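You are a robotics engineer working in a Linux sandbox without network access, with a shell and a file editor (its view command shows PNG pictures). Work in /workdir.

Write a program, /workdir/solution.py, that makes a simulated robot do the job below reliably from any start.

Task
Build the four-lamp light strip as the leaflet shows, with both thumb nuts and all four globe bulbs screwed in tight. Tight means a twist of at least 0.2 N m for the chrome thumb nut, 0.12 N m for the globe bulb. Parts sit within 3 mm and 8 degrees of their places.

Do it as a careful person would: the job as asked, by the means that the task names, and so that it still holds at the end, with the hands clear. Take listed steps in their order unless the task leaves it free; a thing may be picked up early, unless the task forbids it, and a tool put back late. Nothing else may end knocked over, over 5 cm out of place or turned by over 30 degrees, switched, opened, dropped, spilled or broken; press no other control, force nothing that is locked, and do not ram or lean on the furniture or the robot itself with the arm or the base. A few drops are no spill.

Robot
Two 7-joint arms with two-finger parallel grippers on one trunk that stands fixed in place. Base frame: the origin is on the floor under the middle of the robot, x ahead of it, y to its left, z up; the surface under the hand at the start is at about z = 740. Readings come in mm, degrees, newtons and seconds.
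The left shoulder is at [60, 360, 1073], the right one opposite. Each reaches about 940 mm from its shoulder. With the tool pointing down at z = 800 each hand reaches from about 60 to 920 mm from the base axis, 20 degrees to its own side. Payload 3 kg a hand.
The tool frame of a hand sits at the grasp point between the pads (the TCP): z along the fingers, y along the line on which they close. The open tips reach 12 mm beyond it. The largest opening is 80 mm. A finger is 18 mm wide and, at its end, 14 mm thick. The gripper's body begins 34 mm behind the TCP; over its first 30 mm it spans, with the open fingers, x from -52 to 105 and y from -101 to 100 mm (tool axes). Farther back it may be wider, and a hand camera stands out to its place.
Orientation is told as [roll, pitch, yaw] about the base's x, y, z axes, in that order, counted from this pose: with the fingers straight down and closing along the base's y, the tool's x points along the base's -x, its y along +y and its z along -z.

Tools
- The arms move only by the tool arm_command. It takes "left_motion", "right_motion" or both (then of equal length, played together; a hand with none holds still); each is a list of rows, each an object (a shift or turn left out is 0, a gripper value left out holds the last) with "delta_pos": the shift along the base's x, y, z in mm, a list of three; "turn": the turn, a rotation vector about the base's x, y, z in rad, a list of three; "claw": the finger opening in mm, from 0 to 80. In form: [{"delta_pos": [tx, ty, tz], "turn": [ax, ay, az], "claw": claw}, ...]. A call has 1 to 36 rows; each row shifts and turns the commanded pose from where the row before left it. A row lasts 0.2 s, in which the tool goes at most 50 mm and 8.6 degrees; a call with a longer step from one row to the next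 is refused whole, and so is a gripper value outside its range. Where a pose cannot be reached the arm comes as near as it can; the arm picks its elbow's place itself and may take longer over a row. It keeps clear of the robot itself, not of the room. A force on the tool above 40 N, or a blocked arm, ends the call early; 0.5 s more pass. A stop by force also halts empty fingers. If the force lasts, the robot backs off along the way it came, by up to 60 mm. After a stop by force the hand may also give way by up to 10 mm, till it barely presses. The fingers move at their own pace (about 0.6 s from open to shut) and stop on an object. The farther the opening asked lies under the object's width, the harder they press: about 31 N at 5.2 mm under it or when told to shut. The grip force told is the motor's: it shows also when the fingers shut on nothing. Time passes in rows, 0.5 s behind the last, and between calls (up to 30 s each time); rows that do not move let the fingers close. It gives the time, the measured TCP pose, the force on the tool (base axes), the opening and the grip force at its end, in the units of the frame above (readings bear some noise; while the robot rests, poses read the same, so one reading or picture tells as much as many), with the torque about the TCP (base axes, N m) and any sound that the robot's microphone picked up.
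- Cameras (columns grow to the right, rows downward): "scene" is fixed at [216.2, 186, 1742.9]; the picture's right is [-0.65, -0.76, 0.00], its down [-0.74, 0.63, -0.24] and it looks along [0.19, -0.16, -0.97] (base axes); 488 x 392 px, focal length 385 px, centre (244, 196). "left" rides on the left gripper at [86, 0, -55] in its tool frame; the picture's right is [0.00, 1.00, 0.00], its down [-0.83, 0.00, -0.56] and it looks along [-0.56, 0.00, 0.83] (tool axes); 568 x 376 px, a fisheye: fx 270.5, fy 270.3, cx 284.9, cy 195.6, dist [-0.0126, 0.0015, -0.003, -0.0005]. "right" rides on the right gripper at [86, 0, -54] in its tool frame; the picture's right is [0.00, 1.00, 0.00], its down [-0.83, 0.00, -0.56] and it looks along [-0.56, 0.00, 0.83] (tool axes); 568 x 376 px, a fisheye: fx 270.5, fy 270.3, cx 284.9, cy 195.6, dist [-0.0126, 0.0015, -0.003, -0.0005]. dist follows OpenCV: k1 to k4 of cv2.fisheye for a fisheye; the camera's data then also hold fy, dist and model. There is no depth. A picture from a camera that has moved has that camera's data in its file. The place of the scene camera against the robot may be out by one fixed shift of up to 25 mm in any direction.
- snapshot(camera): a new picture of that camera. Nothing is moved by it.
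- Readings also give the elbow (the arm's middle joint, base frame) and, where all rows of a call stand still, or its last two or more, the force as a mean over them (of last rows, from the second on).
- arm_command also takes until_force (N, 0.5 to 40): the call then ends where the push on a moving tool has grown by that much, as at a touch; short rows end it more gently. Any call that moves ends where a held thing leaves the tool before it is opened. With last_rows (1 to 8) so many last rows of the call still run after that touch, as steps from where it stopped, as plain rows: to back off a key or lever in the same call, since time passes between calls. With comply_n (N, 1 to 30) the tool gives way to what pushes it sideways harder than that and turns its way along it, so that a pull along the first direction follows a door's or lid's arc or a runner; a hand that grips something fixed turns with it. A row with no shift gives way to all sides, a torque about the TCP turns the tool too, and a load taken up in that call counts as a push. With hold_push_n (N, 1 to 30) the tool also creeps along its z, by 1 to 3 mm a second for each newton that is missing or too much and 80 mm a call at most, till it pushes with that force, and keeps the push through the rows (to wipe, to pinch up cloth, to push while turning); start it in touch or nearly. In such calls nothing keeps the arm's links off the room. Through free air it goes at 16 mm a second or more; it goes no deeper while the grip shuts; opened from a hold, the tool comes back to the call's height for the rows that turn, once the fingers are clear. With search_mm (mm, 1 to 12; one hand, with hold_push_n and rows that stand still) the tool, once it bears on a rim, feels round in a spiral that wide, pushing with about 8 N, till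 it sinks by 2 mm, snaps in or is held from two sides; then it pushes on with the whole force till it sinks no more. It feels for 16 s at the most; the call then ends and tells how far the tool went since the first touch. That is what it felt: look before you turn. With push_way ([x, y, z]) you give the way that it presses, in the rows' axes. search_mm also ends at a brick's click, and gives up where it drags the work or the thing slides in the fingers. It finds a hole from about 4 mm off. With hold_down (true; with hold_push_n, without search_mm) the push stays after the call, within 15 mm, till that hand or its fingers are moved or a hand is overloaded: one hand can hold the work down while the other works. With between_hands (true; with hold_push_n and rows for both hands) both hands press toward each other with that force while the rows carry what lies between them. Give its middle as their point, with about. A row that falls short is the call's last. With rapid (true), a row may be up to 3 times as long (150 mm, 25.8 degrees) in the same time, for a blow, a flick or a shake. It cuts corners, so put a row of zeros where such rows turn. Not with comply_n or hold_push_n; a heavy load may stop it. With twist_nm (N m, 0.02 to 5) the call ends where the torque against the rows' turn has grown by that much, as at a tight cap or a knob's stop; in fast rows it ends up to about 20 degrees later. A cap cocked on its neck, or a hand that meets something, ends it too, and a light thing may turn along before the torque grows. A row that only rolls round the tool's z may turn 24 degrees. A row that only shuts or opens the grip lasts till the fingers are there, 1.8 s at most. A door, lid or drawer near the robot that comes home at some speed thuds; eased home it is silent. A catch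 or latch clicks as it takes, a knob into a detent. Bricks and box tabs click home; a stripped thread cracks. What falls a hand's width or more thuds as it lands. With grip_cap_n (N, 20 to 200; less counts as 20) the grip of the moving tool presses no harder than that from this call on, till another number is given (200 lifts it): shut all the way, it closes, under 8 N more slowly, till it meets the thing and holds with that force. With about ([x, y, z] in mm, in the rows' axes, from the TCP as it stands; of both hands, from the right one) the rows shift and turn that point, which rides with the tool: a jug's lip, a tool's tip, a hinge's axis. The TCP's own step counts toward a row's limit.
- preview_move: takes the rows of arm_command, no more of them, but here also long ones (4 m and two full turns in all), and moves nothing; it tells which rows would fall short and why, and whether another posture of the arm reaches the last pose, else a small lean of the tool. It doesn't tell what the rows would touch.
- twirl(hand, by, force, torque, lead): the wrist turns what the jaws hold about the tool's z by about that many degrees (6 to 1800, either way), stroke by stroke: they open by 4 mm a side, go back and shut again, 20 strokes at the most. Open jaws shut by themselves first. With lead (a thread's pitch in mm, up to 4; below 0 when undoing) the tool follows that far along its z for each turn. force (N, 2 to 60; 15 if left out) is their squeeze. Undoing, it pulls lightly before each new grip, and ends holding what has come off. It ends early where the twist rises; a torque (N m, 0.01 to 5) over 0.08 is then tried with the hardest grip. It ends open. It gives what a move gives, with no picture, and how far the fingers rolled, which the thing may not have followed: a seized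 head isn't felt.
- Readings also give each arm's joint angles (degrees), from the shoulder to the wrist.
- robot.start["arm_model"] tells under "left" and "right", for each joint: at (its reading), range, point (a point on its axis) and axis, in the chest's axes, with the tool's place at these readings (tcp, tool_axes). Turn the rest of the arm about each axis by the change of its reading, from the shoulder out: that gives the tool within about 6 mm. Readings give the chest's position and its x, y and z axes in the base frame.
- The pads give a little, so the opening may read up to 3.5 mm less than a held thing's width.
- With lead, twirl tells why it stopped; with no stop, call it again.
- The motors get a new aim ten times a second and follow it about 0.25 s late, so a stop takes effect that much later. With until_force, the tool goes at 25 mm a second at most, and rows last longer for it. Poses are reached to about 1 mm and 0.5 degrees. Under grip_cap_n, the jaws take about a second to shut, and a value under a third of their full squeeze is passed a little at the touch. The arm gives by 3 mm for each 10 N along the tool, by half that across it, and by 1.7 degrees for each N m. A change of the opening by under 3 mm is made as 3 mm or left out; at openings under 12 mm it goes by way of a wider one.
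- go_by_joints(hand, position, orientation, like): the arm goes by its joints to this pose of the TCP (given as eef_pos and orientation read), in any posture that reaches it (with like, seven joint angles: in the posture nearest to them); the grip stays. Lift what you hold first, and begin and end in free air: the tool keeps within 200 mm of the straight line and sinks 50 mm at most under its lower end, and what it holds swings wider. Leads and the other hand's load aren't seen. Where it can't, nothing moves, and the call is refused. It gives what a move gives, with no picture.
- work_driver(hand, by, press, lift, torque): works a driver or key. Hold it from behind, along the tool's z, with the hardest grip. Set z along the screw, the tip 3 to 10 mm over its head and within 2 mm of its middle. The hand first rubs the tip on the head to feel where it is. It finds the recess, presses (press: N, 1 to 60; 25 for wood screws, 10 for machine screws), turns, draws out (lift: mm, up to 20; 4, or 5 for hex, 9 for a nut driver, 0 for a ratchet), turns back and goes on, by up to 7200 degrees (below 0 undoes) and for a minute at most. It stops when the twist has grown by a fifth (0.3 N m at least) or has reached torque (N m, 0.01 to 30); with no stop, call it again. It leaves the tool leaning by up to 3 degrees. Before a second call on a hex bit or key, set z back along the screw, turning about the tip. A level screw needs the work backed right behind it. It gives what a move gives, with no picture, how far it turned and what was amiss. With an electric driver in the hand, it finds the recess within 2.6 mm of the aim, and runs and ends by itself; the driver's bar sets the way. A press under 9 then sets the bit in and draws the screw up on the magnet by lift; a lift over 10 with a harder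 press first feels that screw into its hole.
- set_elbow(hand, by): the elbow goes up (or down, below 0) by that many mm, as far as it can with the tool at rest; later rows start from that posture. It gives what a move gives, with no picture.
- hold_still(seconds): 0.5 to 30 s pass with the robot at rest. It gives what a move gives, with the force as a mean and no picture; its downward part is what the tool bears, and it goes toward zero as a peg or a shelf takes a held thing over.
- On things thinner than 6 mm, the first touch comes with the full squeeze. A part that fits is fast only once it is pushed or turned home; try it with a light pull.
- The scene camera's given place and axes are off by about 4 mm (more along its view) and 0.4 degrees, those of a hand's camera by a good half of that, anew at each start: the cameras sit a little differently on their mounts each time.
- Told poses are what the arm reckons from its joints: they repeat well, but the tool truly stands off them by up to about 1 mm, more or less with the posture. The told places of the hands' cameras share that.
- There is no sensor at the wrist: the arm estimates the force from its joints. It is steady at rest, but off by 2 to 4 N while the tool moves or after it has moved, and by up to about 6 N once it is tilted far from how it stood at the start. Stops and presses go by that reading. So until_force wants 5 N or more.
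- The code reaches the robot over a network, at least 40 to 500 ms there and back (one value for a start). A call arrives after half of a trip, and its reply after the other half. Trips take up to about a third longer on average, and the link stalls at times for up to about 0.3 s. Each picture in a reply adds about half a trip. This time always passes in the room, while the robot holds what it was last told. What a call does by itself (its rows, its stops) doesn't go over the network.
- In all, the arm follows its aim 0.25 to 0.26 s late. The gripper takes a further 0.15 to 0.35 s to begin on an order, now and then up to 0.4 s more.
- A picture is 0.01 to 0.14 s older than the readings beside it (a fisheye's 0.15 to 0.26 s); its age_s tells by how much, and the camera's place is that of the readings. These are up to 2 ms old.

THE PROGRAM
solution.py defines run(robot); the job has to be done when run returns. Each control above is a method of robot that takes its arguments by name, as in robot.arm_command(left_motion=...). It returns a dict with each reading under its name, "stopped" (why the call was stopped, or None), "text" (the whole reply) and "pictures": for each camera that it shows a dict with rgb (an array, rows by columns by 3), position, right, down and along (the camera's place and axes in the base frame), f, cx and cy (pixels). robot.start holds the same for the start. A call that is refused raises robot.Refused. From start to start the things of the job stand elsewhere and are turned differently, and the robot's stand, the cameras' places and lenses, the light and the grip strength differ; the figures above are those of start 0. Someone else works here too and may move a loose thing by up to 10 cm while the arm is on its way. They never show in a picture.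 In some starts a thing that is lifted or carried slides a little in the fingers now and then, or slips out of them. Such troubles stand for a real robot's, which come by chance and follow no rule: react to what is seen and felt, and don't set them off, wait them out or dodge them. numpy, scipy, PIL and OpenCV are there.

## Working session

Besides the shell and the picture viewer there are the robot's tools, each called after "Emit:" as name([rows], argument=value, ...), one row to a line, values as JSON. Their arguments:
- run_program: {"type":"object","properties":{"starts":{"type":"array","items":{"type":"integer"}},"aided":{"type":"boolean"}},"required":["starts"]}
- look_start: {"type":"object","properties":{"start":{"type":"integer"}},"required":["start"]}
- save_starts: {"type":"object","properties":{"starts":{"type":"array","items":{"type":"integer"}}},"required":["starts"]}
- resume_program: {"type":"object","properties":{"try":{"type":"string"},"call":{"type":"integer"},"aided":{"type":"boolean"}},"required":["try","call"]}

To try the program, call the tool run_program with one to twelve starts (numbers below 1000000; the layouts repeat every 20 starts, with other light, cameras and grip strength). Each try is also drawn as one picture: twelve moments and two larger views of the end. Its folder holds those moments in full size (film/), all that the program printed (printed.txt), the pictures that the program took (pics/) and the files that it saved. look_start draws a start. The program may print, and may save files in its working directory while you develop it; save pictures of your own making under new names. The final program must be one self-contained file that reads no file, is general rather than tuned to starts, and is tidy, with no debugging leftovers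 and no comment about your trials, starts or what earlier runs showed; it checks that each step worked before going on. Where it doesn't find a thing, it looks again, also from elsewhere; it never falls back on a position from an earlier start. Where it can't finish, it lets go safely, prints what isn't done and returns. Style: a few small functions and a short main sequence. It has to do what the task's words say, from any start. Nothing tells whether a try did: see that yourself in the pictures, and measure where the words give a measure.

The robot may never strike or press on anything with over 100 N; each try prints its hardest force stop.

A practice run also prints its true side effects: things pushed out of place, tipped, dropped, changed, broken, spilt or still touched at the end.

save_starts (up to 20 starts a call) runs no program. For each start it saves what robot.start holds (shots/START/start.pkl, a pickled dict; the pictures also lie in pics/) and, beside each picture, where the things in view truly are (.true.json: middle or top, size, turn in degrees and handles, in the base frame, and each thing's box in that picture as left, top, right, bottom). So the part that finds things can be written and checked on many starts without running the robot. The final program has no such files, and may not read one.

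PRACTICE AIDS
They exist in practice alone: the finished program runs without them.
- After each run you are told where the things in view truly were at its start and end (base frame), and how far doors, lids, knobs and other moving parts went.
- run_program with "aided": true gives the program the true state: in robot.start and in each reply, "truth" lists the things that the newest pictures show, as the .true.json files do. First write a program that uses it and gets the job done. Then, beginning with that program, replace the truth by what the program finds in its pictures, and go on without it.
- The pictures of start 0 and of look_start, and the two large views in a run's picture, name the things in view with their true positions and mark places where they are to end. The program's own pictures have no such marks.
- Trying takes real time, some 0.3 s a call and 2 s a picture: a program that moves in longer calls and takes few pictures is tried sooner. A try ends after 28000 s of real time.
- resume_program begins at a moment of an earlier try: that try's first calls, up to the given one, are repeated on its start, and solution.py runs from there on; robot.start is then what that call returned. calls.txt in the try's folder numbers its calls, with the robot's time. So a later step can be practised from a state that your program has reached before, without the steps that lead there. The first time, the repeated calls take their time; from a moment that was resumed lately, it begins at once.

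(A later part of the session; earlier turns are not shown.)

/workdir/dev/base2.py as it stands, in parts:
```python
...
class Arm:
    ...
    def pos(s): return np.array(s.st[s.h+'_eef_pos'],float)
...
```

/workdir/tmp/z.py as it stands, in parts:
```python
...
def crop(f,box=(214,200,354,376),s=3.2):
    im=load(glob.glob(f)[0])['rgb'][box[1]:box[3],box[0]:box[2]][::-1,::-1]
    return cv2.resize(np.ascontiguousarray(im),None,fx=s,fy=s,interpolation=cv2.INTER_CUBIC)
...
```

```bash
cd /workdir; cat > src/a.py <<'E'
"""Builds the four-lamp light strip with the left arm and its hand camera.

Every part is a few simple solids whose outlines are matched to the edges in the pictures. That finds the
parts, calibrates the camera, and measures how a part sits in the fingers. Units: mm, degrees, base frame.
"""
from collections import namedtuple
from itertools import product

import cv2
import numpy as np
from scipy.linalg import block_diag
from scipy.spatial.transform import Rotation

UP = np.array([0.0, 0.0, 1.0])
LEVEL = np.eye(3)
TABLE_Z = 740.0
BOARD_THICKNESS = 12.0
POCKETS = (-52.5, 52.5, -157.5, 157.5)  # along the strip, from its middle
STUDS = (-105.0, 105.0)


class Failure(Exception):
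    """A step that can't be finished."""


# ---------------------------------------------------------------- shapes

Solid = namedtuple("Solid", "centre half round")  # round: how many of its axes are round
ANGLES = np.linspace(0, 2 * np.pi, 49)
CIRCLE = np.c_[np.cos(ANGLES), np.sin(ANGLES), 0 * ANGLES]
SQUARE = np.array([[1, 1, 0], [-1, 1, 0], [-1, -1, 0], [1, -1, 0], [1, 1, 0.0]])


def box(half_x, half_y, low, high, x=0.0, y=0.0):
    return Solid(np.array([x, y, (low + high) / 2]), np.array([half_x, half_y, (high - low) / 2]), 0)


def tube(radius, low, high, x=0.0):
    return box(radius, radius, low, high, x)._replace(round=2)


def ball(radius, low, high):
    return box(radius, radius, low, high)._replace(round=3)


def ring(radius, z, x=0.0):
    return CIRCLE * radius + [x, 0, z]


def turned(yaw, pitch=0.0, roll=0.0):
    return Rotation.from_euler("xyz", [roll, pitch, yaw], degrees=True).as_matrix()


def wrap(angle, period=360.0):
    return (angle + period / 2) % period - period / 2


def skin(solid, spacing=5.0):
    """Points all over the surface of a solid."""
    grid = np.array(list(product(*[np.linspace(-1, 1, 2 + int(2 * h / spacing)) for h in solid.half])))
    grid = grid[np.abs(grid).max(1) == 1]
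    part = grid[:, :solid.round]
    part *= (np.abs(part).max(1, initial=0) / (np.linalg.norm(part, axis=1) + 1e-9))[:, None]
    return grid * solid.half + solid.centre


def gap(solid, points):
    """How far points are from a solid (below zero inside it)."""
    k, offset = solid.round, np.abs(points - solid.centre)
    out = offset[:, k:] - solid.half[k:]
    if k:
        out = np.c_[out, (np.linalg.norm(offset[:, :k] / solid.half[:k], axis=1) - 1) * solid.half[:k].min()]
    return np.linalg.norm(np.maximum(out, 0), axis=1) + np.minimum(out.max(1), 0)


def hides(solid, points, eye, grown):
    """Which points a solid hides from the eye."""
    k, half = solid.round, solid.half + grown
    start, way = (points - solid.centre) / half, (eye - points) / half + 1e-12
    a, b = (-1 - start[:, k:]) / way[:, k:], (1 - start[:, k:]) / way[:, k:]
    enter, leave = np.minimum(a, b).max(1, initial=0), np.maximum(a, b).min(1, initial=1)
    if k:
        start, way = start[:, :k], way[:, :k]
        a, b = (way * way).sum(1), (start * way).sum(1)
        root = np.sqrt(np.maximum(b * b - a * ((start * start).sum(1) - 1), 0))
        enter, leave = np.maximum(enter, (-b - root) / a), np.minimum(leave, (root - b) / a)
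    return enter < leave


def contours(solid, eye):
    """The lines that a solid can show to the eye."""
    eye = (eye - solid.centre) / solid.half
    if solid.round == 3:
        far = max(np.linalg.norm(eye), 1.01)
        facing = turned(*np.degrees([np.arctan2(eye[1], eye[0]), np.arccos(eye[2] / far)]))
        lines = [ring(np.sqrt(1 - far ** -2), 1 / far) @ facing.T]
    else:
        rim, corners = SQUARE, SQUARE[:4]
        if solid.round:
            graze = np.arctan2(eye[1], eye[0]) + np.array([1, -1]) * np.arccos(1 / max(np.hypot(*eye[:2]), 1))
            rim, corners = CIRCLE, np.c_[np.cos(graze), np.sin(graze), 0 * graze]
        lines = [rim + UP, rim - UP] + [np.array([c - UP, c + UP]) for c in corners]
    return [line * solid.half + solid.centre for line in lines]


def beads(lines, spacing):
    """Evenly spaced points along lines, and the lines' directions there."""
    starts, ways = np.vstack([line[:-1] for line in lines]), np.vstack([np.diff(line, axis=0) for line in lines])
    lengths = np.linalg.norm(ways, axis=1)
    ends = np.cumsum(lengths)
    along = np.arange(spacing / 2, ends[-1], spacing)
    i = np.searchsorted(ends, along)
    ways = ways[i] / lengths[i, None]
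    return starts[i] + ways * (along - ends[i] + lengths[i])[:, None], ways


class Kind:
    """A shape standing on its foot, and how it is gripped.

    period: the turn after which it looks the same (0 if round); grip: height of the grasp point; width: size
    between the pads; lean: how far from upright it may be let go and still come to stand.
    """

    def __init__(self, name, solids, marks=(), tint="pale", period=0, grip=0, width=0, lean=0):
        self.name, self.solids, self.marks, self.tint = name, solids, list(marks), tint
        self.period, self.grip, self.width, self.lean = period, grip, width, lean
        self.skin = np.vstack([skin(solid) for solid in solids])
        self.height = self.skin[:, 2].max()
        self.radius = np.hypot(*self.skin[:, :2].T).max()
        self.core = 0.8 * self.skin[::len(self.skin) // 12] + 0.2 * self.skin.mean(0)


HOLDER = Kind("lampholder", [box(12.9, 12.9, 0, 9.3), tube(11.3, 9.3, 45)], [ring(7.6, 45)],
              period=90, grip=36, width=23, lean=20)
SPACER = Kind("spacer", [tube(7.85, 0, 19.7)], [ring(3.25, 19.7)], "dark", grip=18, width=16, lean=25)
NUT = Kind("thumb nut", [tube(12.1, 0, 13.4), ball(10.5, 6, 19.5)], grip=15, width=25, lean=35)
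SLEEVE = Kind("sleeve", [tube(16.9, 0, 23.4)], [ring(12.27, 23.4), ring(12.27, 0)], "brass",
              grip=20, width=34, lean=35)
BULB = Kind("bulb", [ball(25.1, 24.9, 75.1), tube(6.8, 2, 26)], grip=50, width=50)
COVER = Kind("cover", [box(210, 29.1, 0, 21.1)],
             [ring(12.25, 21.1, x) for x in POCKETS] + [ring(3.5, 21.1, x) for x in STUDS],
             period=180, grip=16, width=58)
PAN = Kind("back pan", [box(205.3, 24.9, 0, 3.7)] + [box(16.4, 16.4, 3.7, 10, x) for x in POCKETS]
           + [tube(2.8, 3.7, 40, x) for x in STUDS], [SQUARE * 13.7 + [x, 0, 10] for x in POCKETS], period=180)
RACK = Kind("bulb rack", [tube(20, 0, 20)])
KIT = {PAN: 1, COVER: 1, BULB: 4, SLEEVE: 4, HOLDER: 4, NUT: 2, SPACER: 2}


def hand_solids(opening):
    """The gripper in its tool frame: body and fingers, then the camera's stalk and the box behind."""
    y = opening / 2
    fingers = [solid for side in (1, -1) for solid in (
        box(9, 8, -9, 12, 0, side * (y + 7.5)), box(10, 11, -21, -9, 0, side * (y + 15)),
        box(11, 13, -34, -21, 0, side * (y + 21)))]
    return [box(23, 101, -150, -34), *fingers, box(53, 21, -100, -34, 53), box(26, 45, -150, -52, -26)]


class Thing:
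    """A shape at a place: pos is the middle of its foot, the columns of axes are its own axes."""

    def __init__(self, kind, pos, axes=LEVEL):
        self.kind, self.pos, self.axes = kind, np.array(pos, float), axes

    def world(self, points):
        return np.asarray(points) @ self.axes.T + self.pos

    def local(self, points):
        return (points - self.pos) @ self.axes

    def shift(self, twist):
        self.pos, self.axes = self.pos + twist[:3], Rotation.from_rotvec(twist[3:]).as_matrix() @ self.axes

    @property
    def yaw(self):
        return np.degrees(np.arctan2(self.axes[1, 0], self.axes[0, 0]))

    @property
    def tilt(self):
        return np.degrees(np.arccos(np.clip(self.axes[2, 2], -1, 1)))

    @property
    def grasp_point(self):
        return self.world(self.kind.grip * UP)


E
cat > src/b.py <<'E'
# ---------------------------------------------------------------- seeing

class View:
    """One picture of the hand camera. mount is the camera's true place against its told one."""

    def __init__(self, picture, tool, opening, mount):
        self.picture, self.tool, self.opening, self.mount = picture, tool, opening, mount
        axes = np.array([picture["right"], picture["down"], picture["along"]]).T
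        self.told = Thing(None, picture["position"], Rotation.from_matrix(axes).as_matrix())
        self.rgb = cv2.GaussianBlur(picture["rgb"].astype(np.float32), (0, 0), 0.7)
        slope = cv2.Sobel(self.rgb, -1, 1, 0, scale=1 / 8) + 1j * cv2.Sobel(self.rgb, -1, 0, 1, scale=1 / 8)
        doubled = (slope * slope).sum(2)
        self.edges = (doubled / (np.abs(doubled) + 15 ** 2)).astype(np.complex64)
        red, blue = self.rgb[..., 0] + 8, self.rgb[..., 2] + 8
        warm = (red - blue) / (red + blue)
        self.tints = {"pale": np.clip((0.21 - warm) / 0.1, 0, 1), "brass": np.clip((warm - 0.26) / 0.08, 0, 1),
                      "dark": np.clip((150 - self.rgb.max(2)) / 50, 0, 1)}

    @property
    def eye(self):
        return self.told.world(self.mount.pos)

    def project(self, points):
        lens = self.picture
        seen = (points - self.eye) @ (self.told.axes @ self.mount.axes)
        aside = np.hypot(seen[..., 0], seen[..., 1]) + 1e-9
        angle = np.arctan2(aside, seen[..., 2])
        scale = angle * np.polyval([*lens["dist"][::-1], 1], np.minimum(angle * angle, 2)) / aside
        return seen[..., :2] * scale[..., None] * [lens["f"], lens["fy"]] + [lens["cx"], lens["cy"]]

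    def sample(self, image, points):
        pixels = np.rint(self.project(points)).astype(int)
        return image[pixels[..., 1].clip(0, image.shape[0] - 1), pixels[..., 0].clip(0, image.shape[1] - 1)]

    def outline(self, thing, others=(), spacing=2.0):
        """The visible points on a thing's edges: places, pixels, normals, and their share of all that face us."""
        kind, eye, lens = thing.kind, thing.local(self.eye), self.picture
        points, ways = beads([line for solid in kind.solids for line in contours(solid, eye)] + kind.marks, spacing)
        facing = ~np.any([hides(solid, points, eye, -0.15) for solid in kind.solids], 0)
        points, ways = thing.world(points[facing]), ways[facing] @ thing.axes.T
        pixels = self.project(points)
        seen = (pixels > 5).all(1) & (pixels < np.array(self.rgb.shape[1::-1]) - 6).all(1)
        seen &= np.hypot(*(pixels - [lens["cx"], lens["cy"]]).T) < 1.02 * lens["f"]
        screens = [(other, other.kind.solids) for other in others if other is not thing]
        for screen, solids in screens + [(self.tool, hand_solids(self.opening)[:-2])]:
            local, eye = screen.local(points), screen.local(self.eye)
            for solid in solids:
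                seen &= ~hides(solid, local, eye, 0.3)
        points, pixels = points[seen], pixels[seen]
        normals = (self.project(points + 0.1 * ways[seen]) - pixels) @ [1j, -1]
        return points, pixels, normals / (np.abs(normals) + 1e-12), seen.sum() / max(len(seen), 1)

    def nearest_edges(self, pixels, normals, reach):
        """How far along each normal the picture has an edge, and how sure that is."""
        steps = np.arange(-3 * reach - 1, 3 * reach + 1.1, 0.5)
        probes = (pixels @ [1, 1j])[:, None] + normals[:, None] * steps
        colours = cv2.remap(self.rgb, np.float32(probes.real), np.float32(probes.imag), cv2.INTER_CUBIC,
                            borderMode=cv2.BORDER_REPLICATE)
        change = np.linalg.norm(colours[:, 2:] - colours[:, :-2], axis=2)
        before, here, after = change[:, :-2], change[:, 1:-1], change[:, 2:]
        peak = (here > before) & (here >= after)
        offsets = steps[2:-2] + peak * 0.25 * (before - after) / np.minimum(before - 2 * here + after, -1e-6)
        trust = peak * here ** 2 / (here ** 2 + 15 ** 2) * np.exp(-0.5 * (offsets / reach) ** 2)
        best = np.arange(len(pixels)), trust.argmax(1)
        return offsets[best], trust[best]

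    def equations(self, thing, others, reach):
        """Normal equations for the small shift and turn of a thing that would lay its outline on the edges."""
        points, pixels, normals, _ = self.outline(thing, others)
        if not len(points):
            return np.zeros((6, 6)), np.zeros(6)
        offsets, trust = self.nearest_edges(pixels, normals, reach)
        rates = (((self.project(points[:, None] + 0.01 * LEVEL) - pixels[:, None]) @ [100, 100j])
                 * normals.conj()[:, None]).real
        rates = np.c_[rates, np.cross(points - thing.pos, rates)]
        return rates.T @ (rates * trust[:, None]), rates.T @ (trust * offsets)

    def scan(self, kind, axes, spots, edges, others=()):
        """How well the picture matches a kind of thing at each of many spots."""
        tint = self.sample(self.tints[kind.tint], spots[:, None] + kind.core @ axes.T).mean(1)
        hopeful = np.flatnonzero(tint > 0.3)
        tiles = np.rint((spots[hopeful] - spots.mean(0)) / (50 + kind.radius)) @ [1, 1e2, 1e4]
        scores = np.zeros(len(spots))
        for tile in np.unique(tiles):
            some = hopeful[tiles == tile]
            model = Thing(kind, spots[some].mean(0), axes)
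            points, _, normals, share = self.outline(model, others, 2 + kind.radius / 12)
            if share > 0.1:
                found = self.sample(edges, points + (spots[some] - model.pos)[:, None])
                scores[some] = (found * normals.conj() ** 2).real.mean(1) * min(1, share / 0.5)
        return scores * np.minimum(1, tint / 0.5)

    def softened(self, blur, known=()):
        """The edges, blurred by so many pixels, without those that known things explain."""
        explained = np.zeros(self.edges.shape, np.uint8)
        for thing in known:
            columns, rows = np.rint(self.outline(thing, known, 0.7)[1]).astype(int).T
            explained[rows, columns] = 1
        edges = self.edges * (1 - cv2.dilate(explained, np.ones((5, 5))))
        return cv2.GaussianBlur(edges.real, (0, 0), blur) + 1j * cv2.GaussianBlur(edges.imag, (0, 0), blur)


def evidence(views, thing, others):
    """How well a thing's outline lies on edges (0 to 1), and the share of it that is in sight."""
    matches, shares = [[0.0]], []
    for view in views:
        points, _, normals, share = view.outline(thing, others)
        matches.append((view.sample(view.edges, points) * normals.conj() ** 2).real)
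        shares.append(share)
    return np.concatenate(matches).mean(), max(shares)


def refine(views, thing, others, play, frame=LEVEL, reaches=(2.5, 2, 1.5, 1, 1)):
    """Lays a thing's outline on the edges. play: how far it may shift (mm) and turn (degrees) in frame's axes."""
    frame = block_diag(frame, frame)
    stiffness = frame @ np.diag((np.r_[play[:3], np.radians(play[3:])] + 1e-6) ** -2.0) @ frame.T
    moved = np.zeros(6)
    for reach in reaches:
        terms = [view.equations(thing, others, reach) for view in views]
        step = np.linalg.solve(stiffness + sum(t[0] for t in terms), sum(t[1] for t in terms) - stiffness @ moved)
        thing.shift(step)
        moved += step


def lattice(middle, spans, spacing):
    ticks = [spacing * np.arange(-int(span / spacing), int(span / spacing) + 1) for span in spans]
    return np.stack(np.meshgrid(*ticks), -1).reshape(-1, 3) + middle


def snap(view, thing, others, spans, turns=(0,)):
    """Moves a thing to its best match within spans (mm) and turns (degrees about the upright)."""
    spots, edges = lattice(thing.pos, spans, 1.0), view.softened(1.2)
    others = [other for other in others if other is not thing]
    scores = np.array([view.scan(thing.kind, turned(turn) @ thing.axes, spots, edges, others) for turn in turns])
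    if scores.max() > 0.1:
        turn, spot = np.unravel_index(scores.argmax(), scores.shape)
        thing.pos, thing.axes = spots[spot], turned(turns[turn]) @ thing.axes


def postures(kind, fallen):
    """The ways in which a kind of thing may rest: its axes, and its foot's height over the ground."""
    yaws = np.arange(0, kind.period, min(15, 600 / kind.radius)) if kind.period else [0]
    found = [(turned(yaw), 0.0) for yaw in yaws]
    if fallen and kind.lean or fallen and kind is BULB:
        pitch = 69 if kind is BULB else 90
        for yaw in range(0, 360, 15):
            axes = turned(yaw, pitch)
            found.append((axes, -(kind.skin @ axes[2]).min()))
    return found


def search(views, kind, known, middle, spans, grounds, count, fallen=False):
    """The best matches for a kind of thing in a region, as (score, thing), best first."""
    edges = [view.softened(1.5 + kind.radius / 150, known) for view in views]
    spots = np.vstack([lattice([*middle[:2], z], [*spans, 0], 2.5 + kind.radius / 80) for z in grounds])
    guesses = []
    for axes, height in postures(kind, fallen):
        places = spots + height * UP
        scores = np.mean([view.scan(kind, axes, places, e) for view, e in zip(views, edges)], 0)
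        for _ in range(count + 2):
            best = scores.argmax()
            guesses.append((scores[best], Thing(kind, places[best], axes)))
            scores[np.hypot(*(places - places[best])[:, :2].T) < 14] = -1
    guesses = sorted(guesses, key=lambda guess: -guess[0])[:4 * count + 6]
    matches = []
    for _, thing in guesses:
        lying = 15 * (thing.tilt > 45)
        refine(views, thing, known, [5, 5, 5, lying, lying, 15], reaches=(3, 2, 2, 1.5, 1.5, 1, 1, 1))
        matches.append((np.mean([evidence([view], thing, known)[0] for view in views]), thing))
    distinct = []
    for score, thing in sorted(matches, key=lambda match: -match[0]):
        if all(np.linalg.norm(thing.grasp_point - other.grasp_point) > 15 for _, other in distinct):
            distinct.append((score, thing))
    return distinct[:count]


def calibrate(views, things, mount, reaches):
    """Adjusts the camera's mount, the board's height and the places of the things on it to all the views."""
    size = 7 + 3 * len(things)
    for reach in reaches:
        normal, pull = 0.01 * np.eye(size), np.zeros(size)
        for view, (i, thing) in product(views, enumerate(things)):
            twist = np.zeros((6, size))  # how each unknown moves the thing as the camera sees it
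            twist[:, :6] = -block_diag(view.told.axes, view.told.axes)
            twist[:3, 3:6] = np.cross(thing.pos - view.eye, view.told.axes.T).T
            twist[2, 6] = twist[0, 7 + 3 * i] = twist[1, 8 + 3 * i] = 1
            twist[5, 9 + 3 * i] = thing.kind.period > 0
            weights, pulls = view.equations(thing, things, reach)
            normal += twist.T @ weights @ twist
            pull += twist.T @ pulls
        step = np.linalg.solve(normal, pull)
        mount.shift(step[:6])
        for thing, (x, y, turn) in zip(things, step[7:].reshape(-1, 3)):
            thing.shift(np.array([x, y, step[6], 0, 0, turn]))


E
cat > dev/lib.py <<'E'
import pickle,glob,time,sys
exec(open('/workdir/src/a.py').read()+open('/workdir/src/b.py').read())
np.set_printoptions(precision=2,suppress=True,linewidth=170)
DOWN=np.diag([-1.,1.,-1.])
def load(f,mount):
    p=pickle.load(open(f,'rb')); st=p['state']
    return View(p,Thing(None,st['left_eef_pos'],turned(*st['left_orientation'][::-1])@DOWN),st['left_opening'],mount)
def layout():
    R=turned(90)
    T=[Thing(HOLDER,(333,y,752),R) for y in(220,155,-55,-120)]+[Thing(SPACER,(333,y,752)) for y in(85,15)]+[Thing(NUT,(397,y,752)) for y in(85,15)]
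    T+=[Thing(SLEEVE,(397,y,752)) for y in(222,155,-55,-122)]+[Thing(BULB,(x,y,752)) for x in(335,419) for y in(295,-195)]
    return T+[Thing(COVER,(573,50,752),R),Thing(PAN,(485,50,752),R)]
def err(t,T):
    o=min([o for o in T if o.kind is t.kind],key=lambda o:np.linalg.norm(o.pos-t.pos)); return t.pos-o.pos
def draw(v,things,sc=3,crop=None):
    im=cv2.resize(v.picture['rgb'],None,fx=sc,fy=sc,interpolation=cv2.INTER_CUBIC)
    for t in things:
        for u in v.outline(t,things,1.5)[1]: cv2.circle(im,tuple(np.round(((u+.5)*sc-.5)*16).astype(int)),12,(0,255,0) if t.kind is not PAN else(255,0,0),-1,cv2.LINE_AA,4)
    if crop is not None:
        u=(v.project(np.array(crop[0],float))*sc).astype(int); im=cv2.getRectSubPix(im,crop[1],(int(u[0]),int(u[1])))
    return np.ascontiguousarray(im[::-1,::-1,::-1])
E
cat > dev/t5.py <<'E'
exec(open('dev/lib.py').read())
T=layout()
for r in sys.argv[1:]:
    m=Thing(None,[0,0,0]); fs=sorted(glob.glob(f'runs/{r}/shot_*rest.pkl'))
    V=[load(f,m) for f in fs[:3]]; known=[]
    for kind,n in KIT.items():
        t0=time.time(); got=search(V,kind,known,[500,0],[280,450],[752],n+1)
        print(r,kind.name,'%.1fs'%(time.time()-t0),' '.join('%.2f(%.0f)'%(s,np.hypot(*err(t,T)[:2])) for s,t in got), 'z %.1f'%got[0][1].pos[2],flush=True)
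        known+=[t for s,t in got[:n]]
E
python3 dev/t5.py 011_start1 011_start2 011_start3 > tmp/o1 2>&1 & python3 dev/t5.py 011_start4 011_start5 011_start0 > tmp/o2 2>&1; wait; cat tmp/o1 tmp/o2
```

```text
011_start1 back pan 45.3s 0.62(0) 0.41(31) z 745.6
011_start1 cover 27.4s 0.67(0) 0.33(300) z 745.3
011_start1 bulb 1.2s 0.72(0) 0.67(2) 0.57(1) 0.49(2) 0.22(217) z 744.5
011_start1 sleeve 0.8s 0.74(1) 0.72(1) 0.69(0) 0.62(3) 0.25(336) z 744.2
011_start1 lampholder 10.2s 0.63(2) 0.61(1) 0.58(1) 0.55(1) 0.21(102) z 746.8
011_start1 thumb nut 1.6s 0.64(1) 0.60(1) 0.41(59) z 746.1
011_start1 spacer 1.3s 0.77(1) 0.77(1) 0.27(469) z 744.8
011_start2 back pan 40.0s 0.65(2) 0.42(102) z 752.5
011_start2 cover 23.4s 0.69(3) 0.35(301) z 752.3
011_start2 bulb 1.2s 0.71(2) 0.66(2) 0.61(2) 0.52(2) 0.22(219) z 754.1
011_start2 sleeve 1.1s 0.74(2) 0.74(2) 0.72(2) 0.70(2) 0.25(333) z 753.2
011_start2 lampholder 9.8s 0.63(2) 0.61(2) 0.59(2) 0.56(2) 0.24(93) z 752.2
011_start2 thumb nut 1.7s 0.62(3) 0.62(2) 0.42(61) z 752.2
011_start2 spacer 1.4s 0.80(2) 0.77(2) 0.24(453) z 753.2
011_start3 back pan 38.4s 0.63(2) 0.41(30) z 751.8
011_start3 cover 22.8s 0.72(2) 0.46(22) z 751.3
011_start3 bulb 1.2s 0.72(1) 0.63(2) 0.59(1) 0.54(1) 0.22(210) z 752.5
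011_start3 sleeve 0.9s 0.74(1) 0.74(2) 0.73(1) 0.67(1) 0.26(337) z 751.6
011_start3 lampholder 10.0s 0.61(2) 0.60(1) 0.60(1) 0.57(1) 0.22(94) z 753.5
011_start3 thumb nut 1.6s 0.67(1) 0.62(1) 0.39(64) z 751.5
011_start3 spacer 1.3s 0.80(0) 0.77(0) 0.26(468) z 751.7
011_start4 back pan 45.0s 0.65(2) 0.42(29) z 752.4
011_start4 cover 28.2s 0.71(2) 0.47(25) z 752.1
011_start4 bulb 1.4s 0.71(1) 0.67(1) 0.61(1) 0.51(1) 0.21(243) z 753.6
011_start4 sleeve 0.9s 0.71(2) 0.71(1) 0.69(1) 0.65(2) 0.21(310) z 752.6
011_start4 lampholder 10.4s 0.63(1) 0.62(1) 0.56(2) 0.54(2) 0.20(91) z 752.0
011_start4 thumb nut 1.7s 0.56(2) 0.52(2) 0.33(68) z 752.6
011_start4 spacer 1.4s 0.77(2) 0.76(2) 0.27(468) z 752.8
011_start5 back pan 38.1s 0.67(1) 0.43(104) z 751.5
011_start5 cover 23.1s 0.73(2) 0.48(24) z 751.4
011_start5 bulb 1.2s 0.70(2) 0.67(1) 0.61(2) 0.53(1) 0.22(207) z 751.4
011_start5 sleeve 0.9s 0.72(2) 0.72(2) 0.70(2) 0.69(1) 0.20(310) z 751.4
011_start5 lampholder 9.8s 0.64(2) 0.63(1) 0.59(1) 0.54(2) 0.24(96) z 751.8
011_start5 thumb nut 1.5s 0.65(1) 0.58(2) 0.39(70) z 752.0
011_start5 spacer 1.5s 0.78(1) 0.78(2) 0.24(468) z 751.8
011_start0 back pan 38.9s 0.59(5) 0.40(35) z 749.7
011_start0 cover 22.7s 0.71(5) 0.47(21) z 749.2
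011_start0 bulb 1.2s 0.72(3) 0.66(3) 0.60(2) 0.51(3) 0.20(244) z 753.6
011_start0 sleeve 0.9s 0.71(4) 0.69(4) 0.67(3) 0.65(4) 0.23(333) z 747.6
011_start0 lampholder 10.0s 0.54(3) 0.53(3) 0.52(4) 0.50(4) 0.22(91) z 750.1
011_start0 thumb nut 1.8s 0.60(4) 0.59(5) 0.41(64) z 749.1
011_start0 spacer 1.4s 0.73(4) 0.71(4) 0.26(463) z 748.8
```

```bash
cd /workdir; cat > dev/t6.py <<'E'
exec(open('dev/lib.py').read())
T=layout()
for r in sys.argv[1:]:
    fs=sorted(glob.glob(f'runs/{r}/shot_*rest.pkl'))
    for sel in ([0,1,2,3,4,5,7,8],):
      for pert in ([0,0,0],[3,-3,5],[-4,3,-6]):
        m=Thing(None,pert); V=[load(f,m) for f in fs]
        K=layout()
        for t in K: snap(V[0],t,K,[12,12,0]); refine(V[:3],t,K,[5,5,5,0,0,15*(t.kind.period>0)],reaches=(3,2,2,1.5,1))
        z=np.median([t.pos[2] for t in K])
        for t in K: t.pos[2]=z
        t0=time.time()
        calibrate([V[i] for i in sel],K,m,(6,5,4,3,2,1.5,1,1))
        E=np.array([t.pos-o.pos for t,o in zip(K,T)])
        print(r,'%.0fs'%(time.time()-t0),'mount',m.pos,np.degrees(Rotation.from_matrix(m.axes).as_rotvec()),'off',E.mean(0),'sd',E.std(0)[:2],'ev',np.array([np.mean([evidence([V[i]],t,K)[0] for t in K[-2:]]) for i in sel]))
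    # close looks
    for i,k in ((9,1),(10,1),(11,1),(13,17),(14,17),(15,17),(16,17),(17,17),(18,17),(19,17),(20,16),(21,16),(22,2),(23,2),(24,7),(25,7)):
        v=V[i]; t=Thing(K[k].kind,K[k].pos,K[k].axes); O=[o for o in K if o is not K[k]]
        t0=time.time(); snap(v,t,O,[8,8,0]); refine([v],t,O,[3,3,0,0,0,5*(t.kind.period>0)])
        u=Thing(t.kind,t.pos,t.axes); refine([v],u,O,[3,3,3,0,0,5*(t.kind.period>0)])
        print('   ',v.tool.pos.round(),round(v.tool.yaw%360-180),t.kind.name,t.pos[:2]-K[k].pos[:2],'%.2f'%wrap(t.yaw-K[k].yaw),'free z',u.pos-K[k].pos,np.array(evidence([v],t,O)),'%.2fs'%(time.time()-t0))
E
python3 dev/t6.py 011_start1 011_start0 > tmp/o1 2>&1 & python3 dev/t6.py 011_start4 011_start5 > tmp/o2 2>&1; wait; cat tmp/o1 tmp/o2
```

```text
011_start1 4s mount [ 0.33  1.39 -5.36] [-0.05 -0.15 -0.24] off [ 0.53 -0.7  -1.15] sd [0.23 0.2 ] ev [0.64 0.69 0.66 0.73 0.65 0.75 0.68 0.76]
011_start1 4s mount [ 0.33  1.39 -5.37] [-0.05 -0.15 -0.24] off [ 0.52 -0.7  -1.15] sd [0.23 0.2 ] ev [0.64 0.69 0.66 0.73 0.65 0.75 0.68 0.76]
011_start1 4s mount [ 0.33  1.39 -5.36] [-0.05 -0.15 -0.24] off [ 0.53 -0.7  -1.16] sd [0.23 0.2 ] ev [0.64 0.69 0.66 0.73 0.65 0.75 0.68 0.76]
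    [333. 155. 860.] 0 lampholder [0.26 0.02] 0.43 free z [ 0.42  0.02 -0.28] [0.71 1.  ] 0.04s
    [333. 155. 830.] 0 lampholder [ 0.18 -0.35] 0.20 free z [ 0.29 -0.34 -0.15] [0.76 1.  ] 0.04s
    [333. 156. 788.] 0 lampholder [ 0.1  -0.06] 0.58 free z [ 0.49 -0.08 -0.42] [0.57 1.  ] 0.04s
    [485. 103. 860.] 0 back pan [0.07 0.09] -0.02 free z [-0.17  0.12  0.61] [0.74 1.  ] 0.13s
    [485. 102. 815.] 0 back pan [0.   0.28] -0.02 free z [-0.08  0.29  0.15] [0.74 0.96] 0.12s
    [485. 208. 815.] 0 back pan [0.07 0.17] -0.02 free z [-0.05  0.17  0.21] [0.75 0.72] 0.12s
    [ 485. -107.  814.] 0 back pan [0.1  0.19] -0.03 free z [-0.04  0.19  0.26] [0.76 0.72] 0.12s
    [ 485. -107.  815.] -90 back pan [ 0.26 -0.21] -0.04 free z [ 0.33 -0.23 -0.67] [0.66 0.4 ] 0.10s
    [485. 155. 815.] -90 back pan [ 0.17 -0.14] -0.11 free z [ 0.17 -0.1   0.32] [0.73 0.74] 0.11s
    [485.  50. 815.] -90 back pan [ 0.15 -0.92] -0.07 free z [ 0.14 -0.82  0.18] [0.65 0.72] 0.11s
    [573.  51. 815.] -90 cover [0.38 0.69] 0.01 free z [0.54 1.3  0.84] [0.7  0.61] 0.07s
    [573.  50. 860.] -90 cover [0.33 0.63] -0.08 free z [0.34 0.63 0.02] [0.72 0.73] 0.07s
    [333. -55. 860.] -90 lampholder [ 0.22 -0.4 ] 0.15 free z [ 0.22 -0.71 -0.53] [0.71 1.  ] 0.04s
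    [333. -55. 860.] 0 lampholder [ 0.02 -0.18] -0.27 free z [ 0.41 -0.19 -0.68] [0.7 1. ] 0.04s
    [397.  15. 830.] 0 thumb nut [-0.06  0.1 ] -0.00 free z [ 0.59  0.07 -0.96] [0.6 1. ] 0.03s
    [397.  15. 800.] 0 thumb nut [-0.44  0.12] -0.00 free z [ 0.32  0.04 -0.8 ] [0.55 1.  ] 0.03s
011_start0 4s mount [ 0.22  1.71 -1.1 ] [-0.17  0.53 -0.1 ] off [ 0.04 -0.4  -0.83] sd [0.14 0.1 ] ev [0.65 0.68 0.66 0.74 0.64 0.74 0.68 0.74]
011_start0 4s mount [ 0.22  1.71 -1.1 ] [-0.17  0.53 -0.1 ] off [ 0.04 -0.4  -0.84] sd [0.14 0.1 ] ev [0.65 0.68 0.66 0.74 0.64 0.74 0.68 0.74]
011_start0 4s mount [ 0.15  1.69 -1.13] [-0.17  0.53 -0.1 ] off [ 0.03 -0.49 -0.84] sd [0.12 0.17] ev [0.65 0.68 0.66 0.74 0.64 0.74 0.68 0.74]
    [332. 154. 860.] 0 lampholder [0.04 0.23] 0.73 free z [ 0.14  0.24 -0.17] [0.61 1.  ] 0.04s
    [333. 154. 830.] 0 lampholder [-0.08  0.04] -0.17 free z [ 0.09  0.04 -0.24] [0.67 1.  ] 0.04s
    [333. 155. 788.] 0 lampholder [0.39 0.31] 0.73 free z [ 0.68  0.31 -0.27] [0.57 1.  ] 0.04s
    [485. 102. 860.] 0 back pan [-0.15  0.02] 0.02 free z [-0.37  0.02  0.55] [0.73 1.  ] 0.13s
    [485. 102. 815.] 0 back pan [-0.01  0.28] -0.00 free z [ 0.09  0.29 -0.2 ] [0.76 0.94] 0.13s
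    [485. 207. 816.] 0 back pan [0.21 0.36] 0.01 free z [ 0.32  0.34 -0.2 ] [0.72 0.69] 0.12s
    [ 485. -107.  815.] 0 back pan [-0.27  0.33] -0.01 free z [-0.32  0.33  0.1 ] [0.73 0.71] 0.12s
    [ 485. -108.  815.] -90 back pan [0.15 0.17] -0.03 free z [ 0.14  0.24 -0.68] [0.62 0.38] 0.10s
    [485. 154. 816.] -90 back pan [0.23 0.  ] -0.11 free z [0.22 0.14 0.19] [0.7  0.75] 0.10s
    [485.  50. 815.] -90 back pan [ 0.06 -0.44] -0.08 free z [ 0.06 -0.09  0.66] [0.64 0.71] 0.11s
    [573.  50. 816.] -90 cover [0.51 0.3 ] -0.04 free z [0.52 0.85 0.64] [0.66 0.64] 0.08s
    [573.  50. 860.] -90 cover [-0.01  0.34] -0.05 free z [-0.01  0.44  0.16] [0.68 0.71] 0.07s
    [333. -55. 860.] -90 lampholder [-0.02  0.26] 0.54 free z [-0.02  0.4   0.24] [0.67 1.  ] 0.04s
    [333. -55. 860.] 0 lampholder [-0.28 -0.  ] -0.32 free z [-0.74 -0.    0.77] [0.62 1.  ] 0.04s
    [396.  15. 830.] 0 thumb nut [-0.55  0.43] -0.00 free z [ 0.29  0.39 -1.07] [0.56 1.  ] 0.03s
    [396.  15. 800.] 0 thumb nut [-0.29  0.54] 0.00 free z [ 1.09  0.3  -1.81] [0.49 1.  ] 0.03s
011_start4 4s mount [ 0.3  -1.75  0.66] [-0.29  0.08  0.05] off [-0.4  -0.57 -0.61] sd [0.17 0.24] ev [0.67 0.71 0.67 0.7  0.65 0.72 0.69 0.69]
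011_start4 4s mount [ 0.29 -1.75  0.65] [-0.29  0.08  0.05] off [-0.4  -0.57 -0.61] sd [0.16 0.24] ev [0.67 0.71 0.67 0.7  0.65 0.72 0.69 0.69]
011_start4 4s mount [ 0.3  -1.75  0.66] [-0.29  0.08  0.04] off [-0.39 -0.58 -0.6 ] sd [0.16 0.25] ev [0.67 0.71 0.67 0.7  0.65 0.72 0.69 0.69]
    [333. 155. 860.] 0 lampholder [ 0.32 -0.16] 0.48 free z [ 0.48 -0.17 -0.26] [0.72 1.  ] 0.04s
    [333. 155. 830.] 0 lampholder [ 0.12 -0.24] 0.31 free z [ 0.31 -0.25 -0.26] [0.66 1.  ] 0.03s
    [333. 156. 788.] 0 lampholder [ 0.59 -0.05] 0.26 free z [ 1.04 -0.09 -0.38] [0.58 1.  ] 0.04s
    [485. 103. 860.] 0 back pan [-0.09  0.18] -0.00 free z [-0.23  0.18  0.33] [0.74 1.  ] 0.12s
    [485. 103. 815.] 0 back pan [0.12 0.26] -0.01 free z [-0.06  0.28  0.33] [0.73 0.94] 0.12s
    [485. 208. 815.] 0 back pan [0.29 0.16] 0.05 free z [0.25 0.17 0.08] [0.72 0.69] 0.13s
    [ 485. -107.  815.] 0 back pan [-0.26  0.33] 0.02 free z [-0.29  0.34  0.07] [0.74 0.69] 0.11s
    [ 485. -106.  815.] -90 back pan [0.08 0.12] 0.00 free z [ 0.08  0.13 -0.82] [0.61 0.39] 0.09s
    [485. 156. 815.] -90 back pan [ 0.18 -0.3 ] -0.06 free z [ 0.17 -0.19  0.73] [0.64 0.8 ] 0.10s
    [485.  50. 815.] -90 back pan [ 0.13 -1.06] -0.04 free z [ 0.11 -0.37  0.68] [0.6  0.72] 0.10s
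    [573.  51. 815.] -90 cover [0.39 0.48] 0.01 free z [0.44 1.06 0.89] [0.62 0.65] 0.07s
    [573.  51. 859.] -90 cover [0.03 0.14] -0.06 free z [0.02 0.59 0.72] [0.71 0.72] 0.07s
    [333. -55. 860.] -90 lampholder [0.56 0.11] -0.26 free z [ 0.57 -0.31 -0.68] [0.68 1.  ] 0.04s
    [333. -54. 860.] 0 lampholder [0.5  0.19] -0.25 free z [ 0.53  0.19 -0.03] [0.64 1.  ] 0.03s
    [396.  16. 830.] 0 thumb nut [0.07 0.34] -0.00 free z [ 0.85  0.28 -1.33] [0.51 1.  ] 0.03s
    [397.  16. 800.] 0 thumb nut [-0.22  0.4 ] 0.00 free z [ 0.59  0.41 -0.87] [0.49 1.  ] 0.03s
011_start5 4s mount [-0.61 -0.32  0.84] [-0.2   0.02  0.03] off [-0.51  0.04 -1.19] sd [0.1  0.11] ev [0.66 0.72 0.7  0.73 0.69 0.75 0.72 0.75]
011_start5 4s mount [-0.61 -0.33  0.84] [-0.2   0.02  0.03] off [-0.51  0.05 -1.2 ] sd [0.1  0.11] ev [0.66 0.72 0.7  0.73 0.69 0.75 0.72 0.75]
011_start5 4s mount [-0.62 -0.32  0.85] [-0.2   0.02  0.03] off [-0.51  0.04 -1.2 ] sd [0.1  0.12] ev [0.66 0.72 0.7  0.73 0.69 0.75 0.72 0.75]
    [333. 154. 860.] 0 lampholder [-0.03 -0.19] 0.17 free z [-0.08 -0.19  0.08] [0.74 1.  ] 0.04s
    [333. 154. 830.] 0 lampholder [ 0.14 -0.13] 0.30 free z [ 0.18 -0.13 -0.05] [0.75 1.  ] 0.04s
    [332. 154. 788.] 0 lampholder [0.06 0.06] 0.63 free z [ 0.18  0.06 -0.11] [0.6 1. ] 0.04s
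    [485. 102. 860.] 0 back pan [ 0.08 -0.03] -0.05 free z [-0.02 -0.02  0.25] [0.77 1.  ] 0.12s
    [485. 102. 815.] 0 back pan [0.07 0.06] -0.02 free z [ 0.12  0.05 -0.09] [0.74 0.94] 0.13s
    [485. 206. 815.] 0 back pan [ 0.19 -0.01] 0.00 free z [ 0.33 -0.03 -0.23] [0.74 0.7 ] 0.12s
    [ 485. -108.  815.] 0 back pan [-0.07  0.36] -0.04 free z [ 0.02  0.39 -0.18] [0.74 0.69] 0.12s
    [ 485. -108.  815.] -90 back pan [0.7  0.45] -0.09 free z [ 0.63  0.31 -0.95] [0.6  0.39] 0.10s
    [484. 154. 815.] -90 back pan [ 0.42 -0.64] -0.06 free z [ 0.42 -0.89  0.13] [0.7  0.78] 0.11s
    [485.  50. 815.] -90 back pan [ 0.41 -0.58] -0.07 free z [ 0.43 -0.66 -0.13] [0.67 0.71] 0.11s
    [573.  50. 815.] -90 cover [1.03 0.13] -0.02 free z [1.03 0.29 0.27] [0.74 0.65] 0.07s
    [572.  50. 860.] -90 cover [0.44 0.35] -0.03 free z [ 0.44  0.33 -0.03] [0.71 0.71] 0.07s
    [333. -56. 860.] -90 lampholder [ 0.55 -0.11] -0.21 free z [ 0.55 -0.09  0.03] [0.72 1.  ] 0.04s
    [332. -56. 860.] 0 lampholder [ 0.19 -0.12] -0.16 free z [ 0.37 -0.12 -0.29] [0.73 1.  ] 0.04s
    [396.  14. 830.] 0 thumb nut [ 0.1  -0.31] 0.00 free z [ 1.07 -0.31 -1.26] [0.52 1.  ] 0.03s
    [397.  14. 800.] 0 thumb nut [-0.3  -0.04] -0.00 free z [ 0.55 -0.15 -0.93] [0.51 1.  ] 0.03s
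```

```bash
cd /workdir; cat > dev/t7.py <<'E'
exec(open('dev/lib.py').read())
import types
D=dict(lh_b=12.9,lh_bh=9.3,lh_r=11.3,lh_h=45,lh_i=7.6,lh_iz=45, sp_r=7.85,sp_h=19.7,sp_i=3.25, n_r=12.1,n_h=12.5,n_d=10.5,n_z0=6,n_z1=18.7, sl_r=16.9,sl_h=23.4,sl_i=12.27,sl_iz=23.4,
 b_r=25.1,b_z=50, c_l=210,c_w=29.1,c_h=21.1,c_r=12.25,c_s=3.5,c_z=21,c_sz=21, p_l=205.3,p_w=24.9,p_h=3.7,p_o=16.4,p_i=13.7,p_z=10,p_s=2.8,p_sz=40)
def shapes(D):
    g=types.SimpleNamespace(**D); m=(g.p_o+g.p_i)/2; w=(g.p_o-g.p_i)/2
    return {HOLDER:([box(g.lh_b,g.lh_b,0,g.lh_bh),tube(g.lh_r,g.lh_bh,g.lh_h)],[ring(g.lh_i,g.lh_iz)]),
     SPACER:([tube(g.sp_r,0,g.sp_h)],[ring(g.sp_i,g.sp_h)]),
     NUT:([tube(g.n_r,0,g.n_h),ball(g.n_d,g.n_z0,g.n_z1)],[]),
     SLEEVE:([tube(g.sl_r,0,g.sl_h)],[ring(g.sl_i,g.sl_h)]),
     BULB:([ball(g.b_r,g.b_z-g.b_r,g.b_z+g.b_r)],[]),
     COVER:([box(g.c_l,g.c_w,0,g.c_h)],[ring(g.c_r,g.c_h,x) for x in POCKETS]+[ring(g.c_s,g.c_h,x) for x in STUDS]),
     PAN:([box(g.p_l,g.p_w,0,g.p_h)]+[b for x in POCKETS for s in(1,-1) for b in(box(w,g.p_o,g.p_h,g.p_z,x+s*m),box(g.p_o,w,g.p_h,g.p_z,x,s*m))]+[tube(g.p_s,g.p_h,g.p_sz,x) for x in STUDS],[])}
def setd(D):
    for k,(s,m) in shapes(D).items(): k.solids,k.marks=s,m
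setd(D)
T=layout(); V=[]
for r in (0,1,3,4,5):
    fs=sorted(glob.glob(f'runs/011_start{r}/shot_*rest.pkl')); m=Thing(None,[0,0,0]); K=layout()
    W=[load(f,m) for f in fs]; calibrate([W[i] for i in (1,3,4,5,7,8)],K,m,(6,5,4,3,2,1.5,1,1))
    for i in (3,4,5,9,10,13,14,15,18,19,20,21,22,24,25):
        v=W[i]; v.mount=Thing(None,m.pos+v.told.axes.T@np.mean([o.pos-t.pos for t,o in zip(K,T)],0),m.axes); V.append(v)
def fit_cam(v,reaches):
    for reach in reaches:
        H=np.eye(6)*1e-2;b=np.zeros(6)
        for t in T:
            tw=-block_diag(v.told.axes,v.told.axes); tw[:3,3:6]=np.cross(t.pos-v.eye,v.told.axes.T).T
            w,p=v.equations(t,T,reach); H+=tw.T@w@tw; b+=tw.T@p
        v.mount.shift(np.linalg.solve(H,b))
for v in V: fit_cam(v,(2,1.5,1))
pre={HOLDER:'lh_',SPACER:'sp_',NUT:'n_',SLEEVE:'sl_',BULB:'b_',COVER:'c_',PAN:'p_'}
keys=list(D)
for it,sig in enumerate((1.5,1.5,1,1,1,1)):
    H=np.eye(len(keys))*1.;b=np.zeros(len(keys))
    SP={k:shapes({**D,k:D[k]+1e-4}) for k in keys}
    for v in V:
        for t in T:
            X,uv,n,sh=v.outline(t,T)
            near=np.linalg.norm(X-v.eye,axis=1)<(200 if t.kind is not PAN else 150); X,uv,n=X[near],uv[near],n[near]
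            if not len(X): continue
            d,w=v.nearest_edges(uv,n,sig); J=np.zeros((len(X),len(keys))); eye=t.local(v.eye)
            get=lambda so,m:t.world(beads([c for s in so for c in contours(s,eye)]+m,2.)[0])
            P0=get(t.kind.solids,t.kind.marks); idx=np.abs(X[:,None]-P0[None]).sum(2).argmin(1)
            for i,k in enumerate(keys):
                if not k.startswith(pre[t.kind]): continue
                P=get(*SP[k][t.kind])
                if len(P)==len(P0): J[:,i]=np.clip((((v.project(P[idx])-uv)@[1,1j])*n.conj()).real/1e-4,-9,9)
            H+=J.T@(J*w[:,None]); b+=J.T@(w*d)
    x=np.linalg.solve(H,b)
    for k,dx in zip(keys,x): D[k]+=dx*1.3
    setd(D)
    print({k:round(float(D[k]),2) for k in keys},flush=True)
    for v in V: fit_cam(v,(1,))
cv2.imwrite('tmp/a.png',np.vstack([np.hstack([draw(V[i],T,5,(p,(800,600))) for i,p in row]) for row in (((9,[485,30,765]),(13,[397,15,760])),((10,[573,80,773]),(14,[397,15,760])))]))
E
time python3 dev/t7.py
```

```text
{'lh_b': 12.8, 'lh_bh': 9.38, 'lh_r': 11.28, 'lh_h': 45.36, 'lh_i': 7.57, 'lh_iz': 44.51, 'sp_r': 7.92, 'sp_h': 19.89, 'sp_i': 3.42, 'n_r': 12.02, 'n_h': 12.87, 'n_d': 10.26, 'n_z0': 5.3, 'n_z1': 18.93, 'sl_r': 17.01, 'sl_h': 23.36, 'sl_i': 12.34, 'sl_iz': 23.4, 'b_r': 25.08, 'b_z': 49.9, 'c_l': 210.19, 'c_w': 29.08, 'c_h': 21.01, 'c_r': 12.51, 'c_s': 3.72, 'c_z': 21.0, 'c_sz': 21.0, 'p_l': 204.95, 'p_w': 24.74, 'p_h': 3.28, 'p_o': 16.34, 'p_i': 13.97, 'p_z': 10.63, 'p_s': 2.8, 'p_sz': 39.83}
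{'lh_b': 12.8, 'lh_bh': 9.34, 'lh_r': 11.24, 'lh_h': 45.41, 'lh_i': 7.57, 'lh_iz': 44.51, 'sp_r': 7.91, 'sp_h': 19.84, 'sp_i': 3.39, 'n_r': 11.97, 'n_h': 13.1, 'n_d': 10.04, 'n_z0': 6.52, 'n_z1': 18.64, 'sl_r': 17.0, 'sl_h': 23.33, 'sl_i': 12.32, 'sl_iz': 23.4, 'b_r': 25.09, 'b_z': 49.89, 'c_l': 210.11, 'c_w': 29.09, 'c_h': 20.9, 'c_r': 12.5, 'c_s': 3.69, 'c_z': 21.0, 'c_sz': 21.0, 'p_l': 205.01, 'p_w': 24.78, 'p_h': 3.18, 'p_o': 16.36, 'p_i': 13.91, 'p_z': 11.08, 'p_s': 2.81, 'p_sz': 39.8}
{'lh_b': 12.81, 'lh_bh': 9.34, 'lh_r': 11.24, 'lh_h': 45.39, 'lh_i': 7.57, 'lh_iz': 44.51, 'sp_r': 7.9, 'sp_h': 19.84, 'sp_i': 3.4, 'n_r': 11.95, 'n_h': 13.19, 'n_d': 9.85, 'n_z0': 8.17, 'n_z1': 18.3, 'sl_r': 17.01, 'sl_h': 23.31, 'sl_i': 12.33, 'sl_iz': 23.4, 'b_r': 25.08, 'b_z': 49.89, 'c_l': 210.12, 'c_w': 29.09, 'c_h': 20.84, 'c_r': 12.5, 'c_s': 3.7, 'c_z': 21.0, 'c_sz': 21.0, 'p_l': 204.98, 'p_w': 24.77, 'p_h': 3.16, 'p_o': 16.39, 'p_i': 13.83, 'p_z': 11.17, 'p_s': 2.85, 'p_sz': 39.83}
{'lh_b': 12.82, 'lh_bh': 9.33, 'lh_r': 11.24, 'lh_h': 45.37, 'lh_i': 7.57, 'lh_iz': 44.51, 'sp_r': 7.9, 'sp_h': 19.85, 'sp_i': 3.4, 'n_r': 11.93, 'n_h': 13.25, 'n_d': 9.93, 'n_z0': 7.53, 'n_z1': 18.32, 'sl_r': 17.01, 'sl_h': 23.3, 'sl_i': 12.33, 'sl_iz': 23.4, 'b_r': 25.09, 'b_z': 49.89, 'c_l': 210.1, 'c_w': 29.09, 'c_h': 20.79, 'c_r': 12.49, 'c_s': 3.71, 'c_z': 21.0, 'c_sz': 21.0, 'p_l': 204.96, 'p_w': 24.77, 'p_h': 3.13, 'p_o': 16.4, 'p_i': 13.82, 'p_z': 11.16, 'p_s': 2.85, 'p_sz': 39.72}
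{'lh_b': 12.82, 'lh_bh': 9.33, 'lh_r': 11.24, 'lh_h': 45.38, 'lh_i': 7.57, 'lh_iz': 44.51, 'sp_r': 7.9, 'sp_h': 19.84, 'sp_i': 3.39, 'n_r': 11.92, 'n_h': 13.28, 'n_d': 9.81, 'n_z0': 8.65, 'n_z1': 18.07, 'sl_r': 17.01, 'sl_h': 23.29, 'sl_i': 12.33, 'sl_iz': 23.4, 'b_r': 25.09, 'b_z': 49.88, 'c_l': 210.11, 'c_w': 29.09, 'c_h': 20.75, 'c_r': 12.5, 'c_s': 3.7, 'c_z': 21.0, 'c_sz': 21.0, 'p_l': 204.97, 'p_w': 24.77, 'p_h': 3.12, 'p_o': 16.4, 'p_i': 13.82, 'p_z': 11.15, 'p_s': 2.85, 'p_sz': 39.53}
{'lh_b': 12.82, 'lh_bh': 9.33, 'lh_r': 11.24, 'lh_h': 45.37, 'lh_i': 7.57, 'lh_iz': 44.51, 'sp_r': 7.9, 'sp_h': 19.84, 'sp_i': 3.4, 'n_r': 11.91, 'n_h': 13.3, 'n_d': 9.92, 'n_z0': 7.78, 'n_z1': 18.21, 'sl_r': 17.01, 'sl_h': 23.29, 'sl_i': 12.33, 'sl_iz': 23.4, 'b_r': 25.09, 'b_z': 49.88, 'c_l': 210.1, 'c_w': 29.1, 'c_h': 20.72, 'c_r': 12.49, 'c_s': 3.7, 'c_z': 21.0, 'c_sz': 21.0, 'p_l': 204.97, 'p_w': 24.77, 'p_h': 3.1, 'p_o': 16.4, 'p_i': 13.82, 'p_z': 11.14, 'p_s': 2.86, 'p_sz': 39.14}
real	1m21.158s
user	1m20.786s
sys	0m0.604s
```

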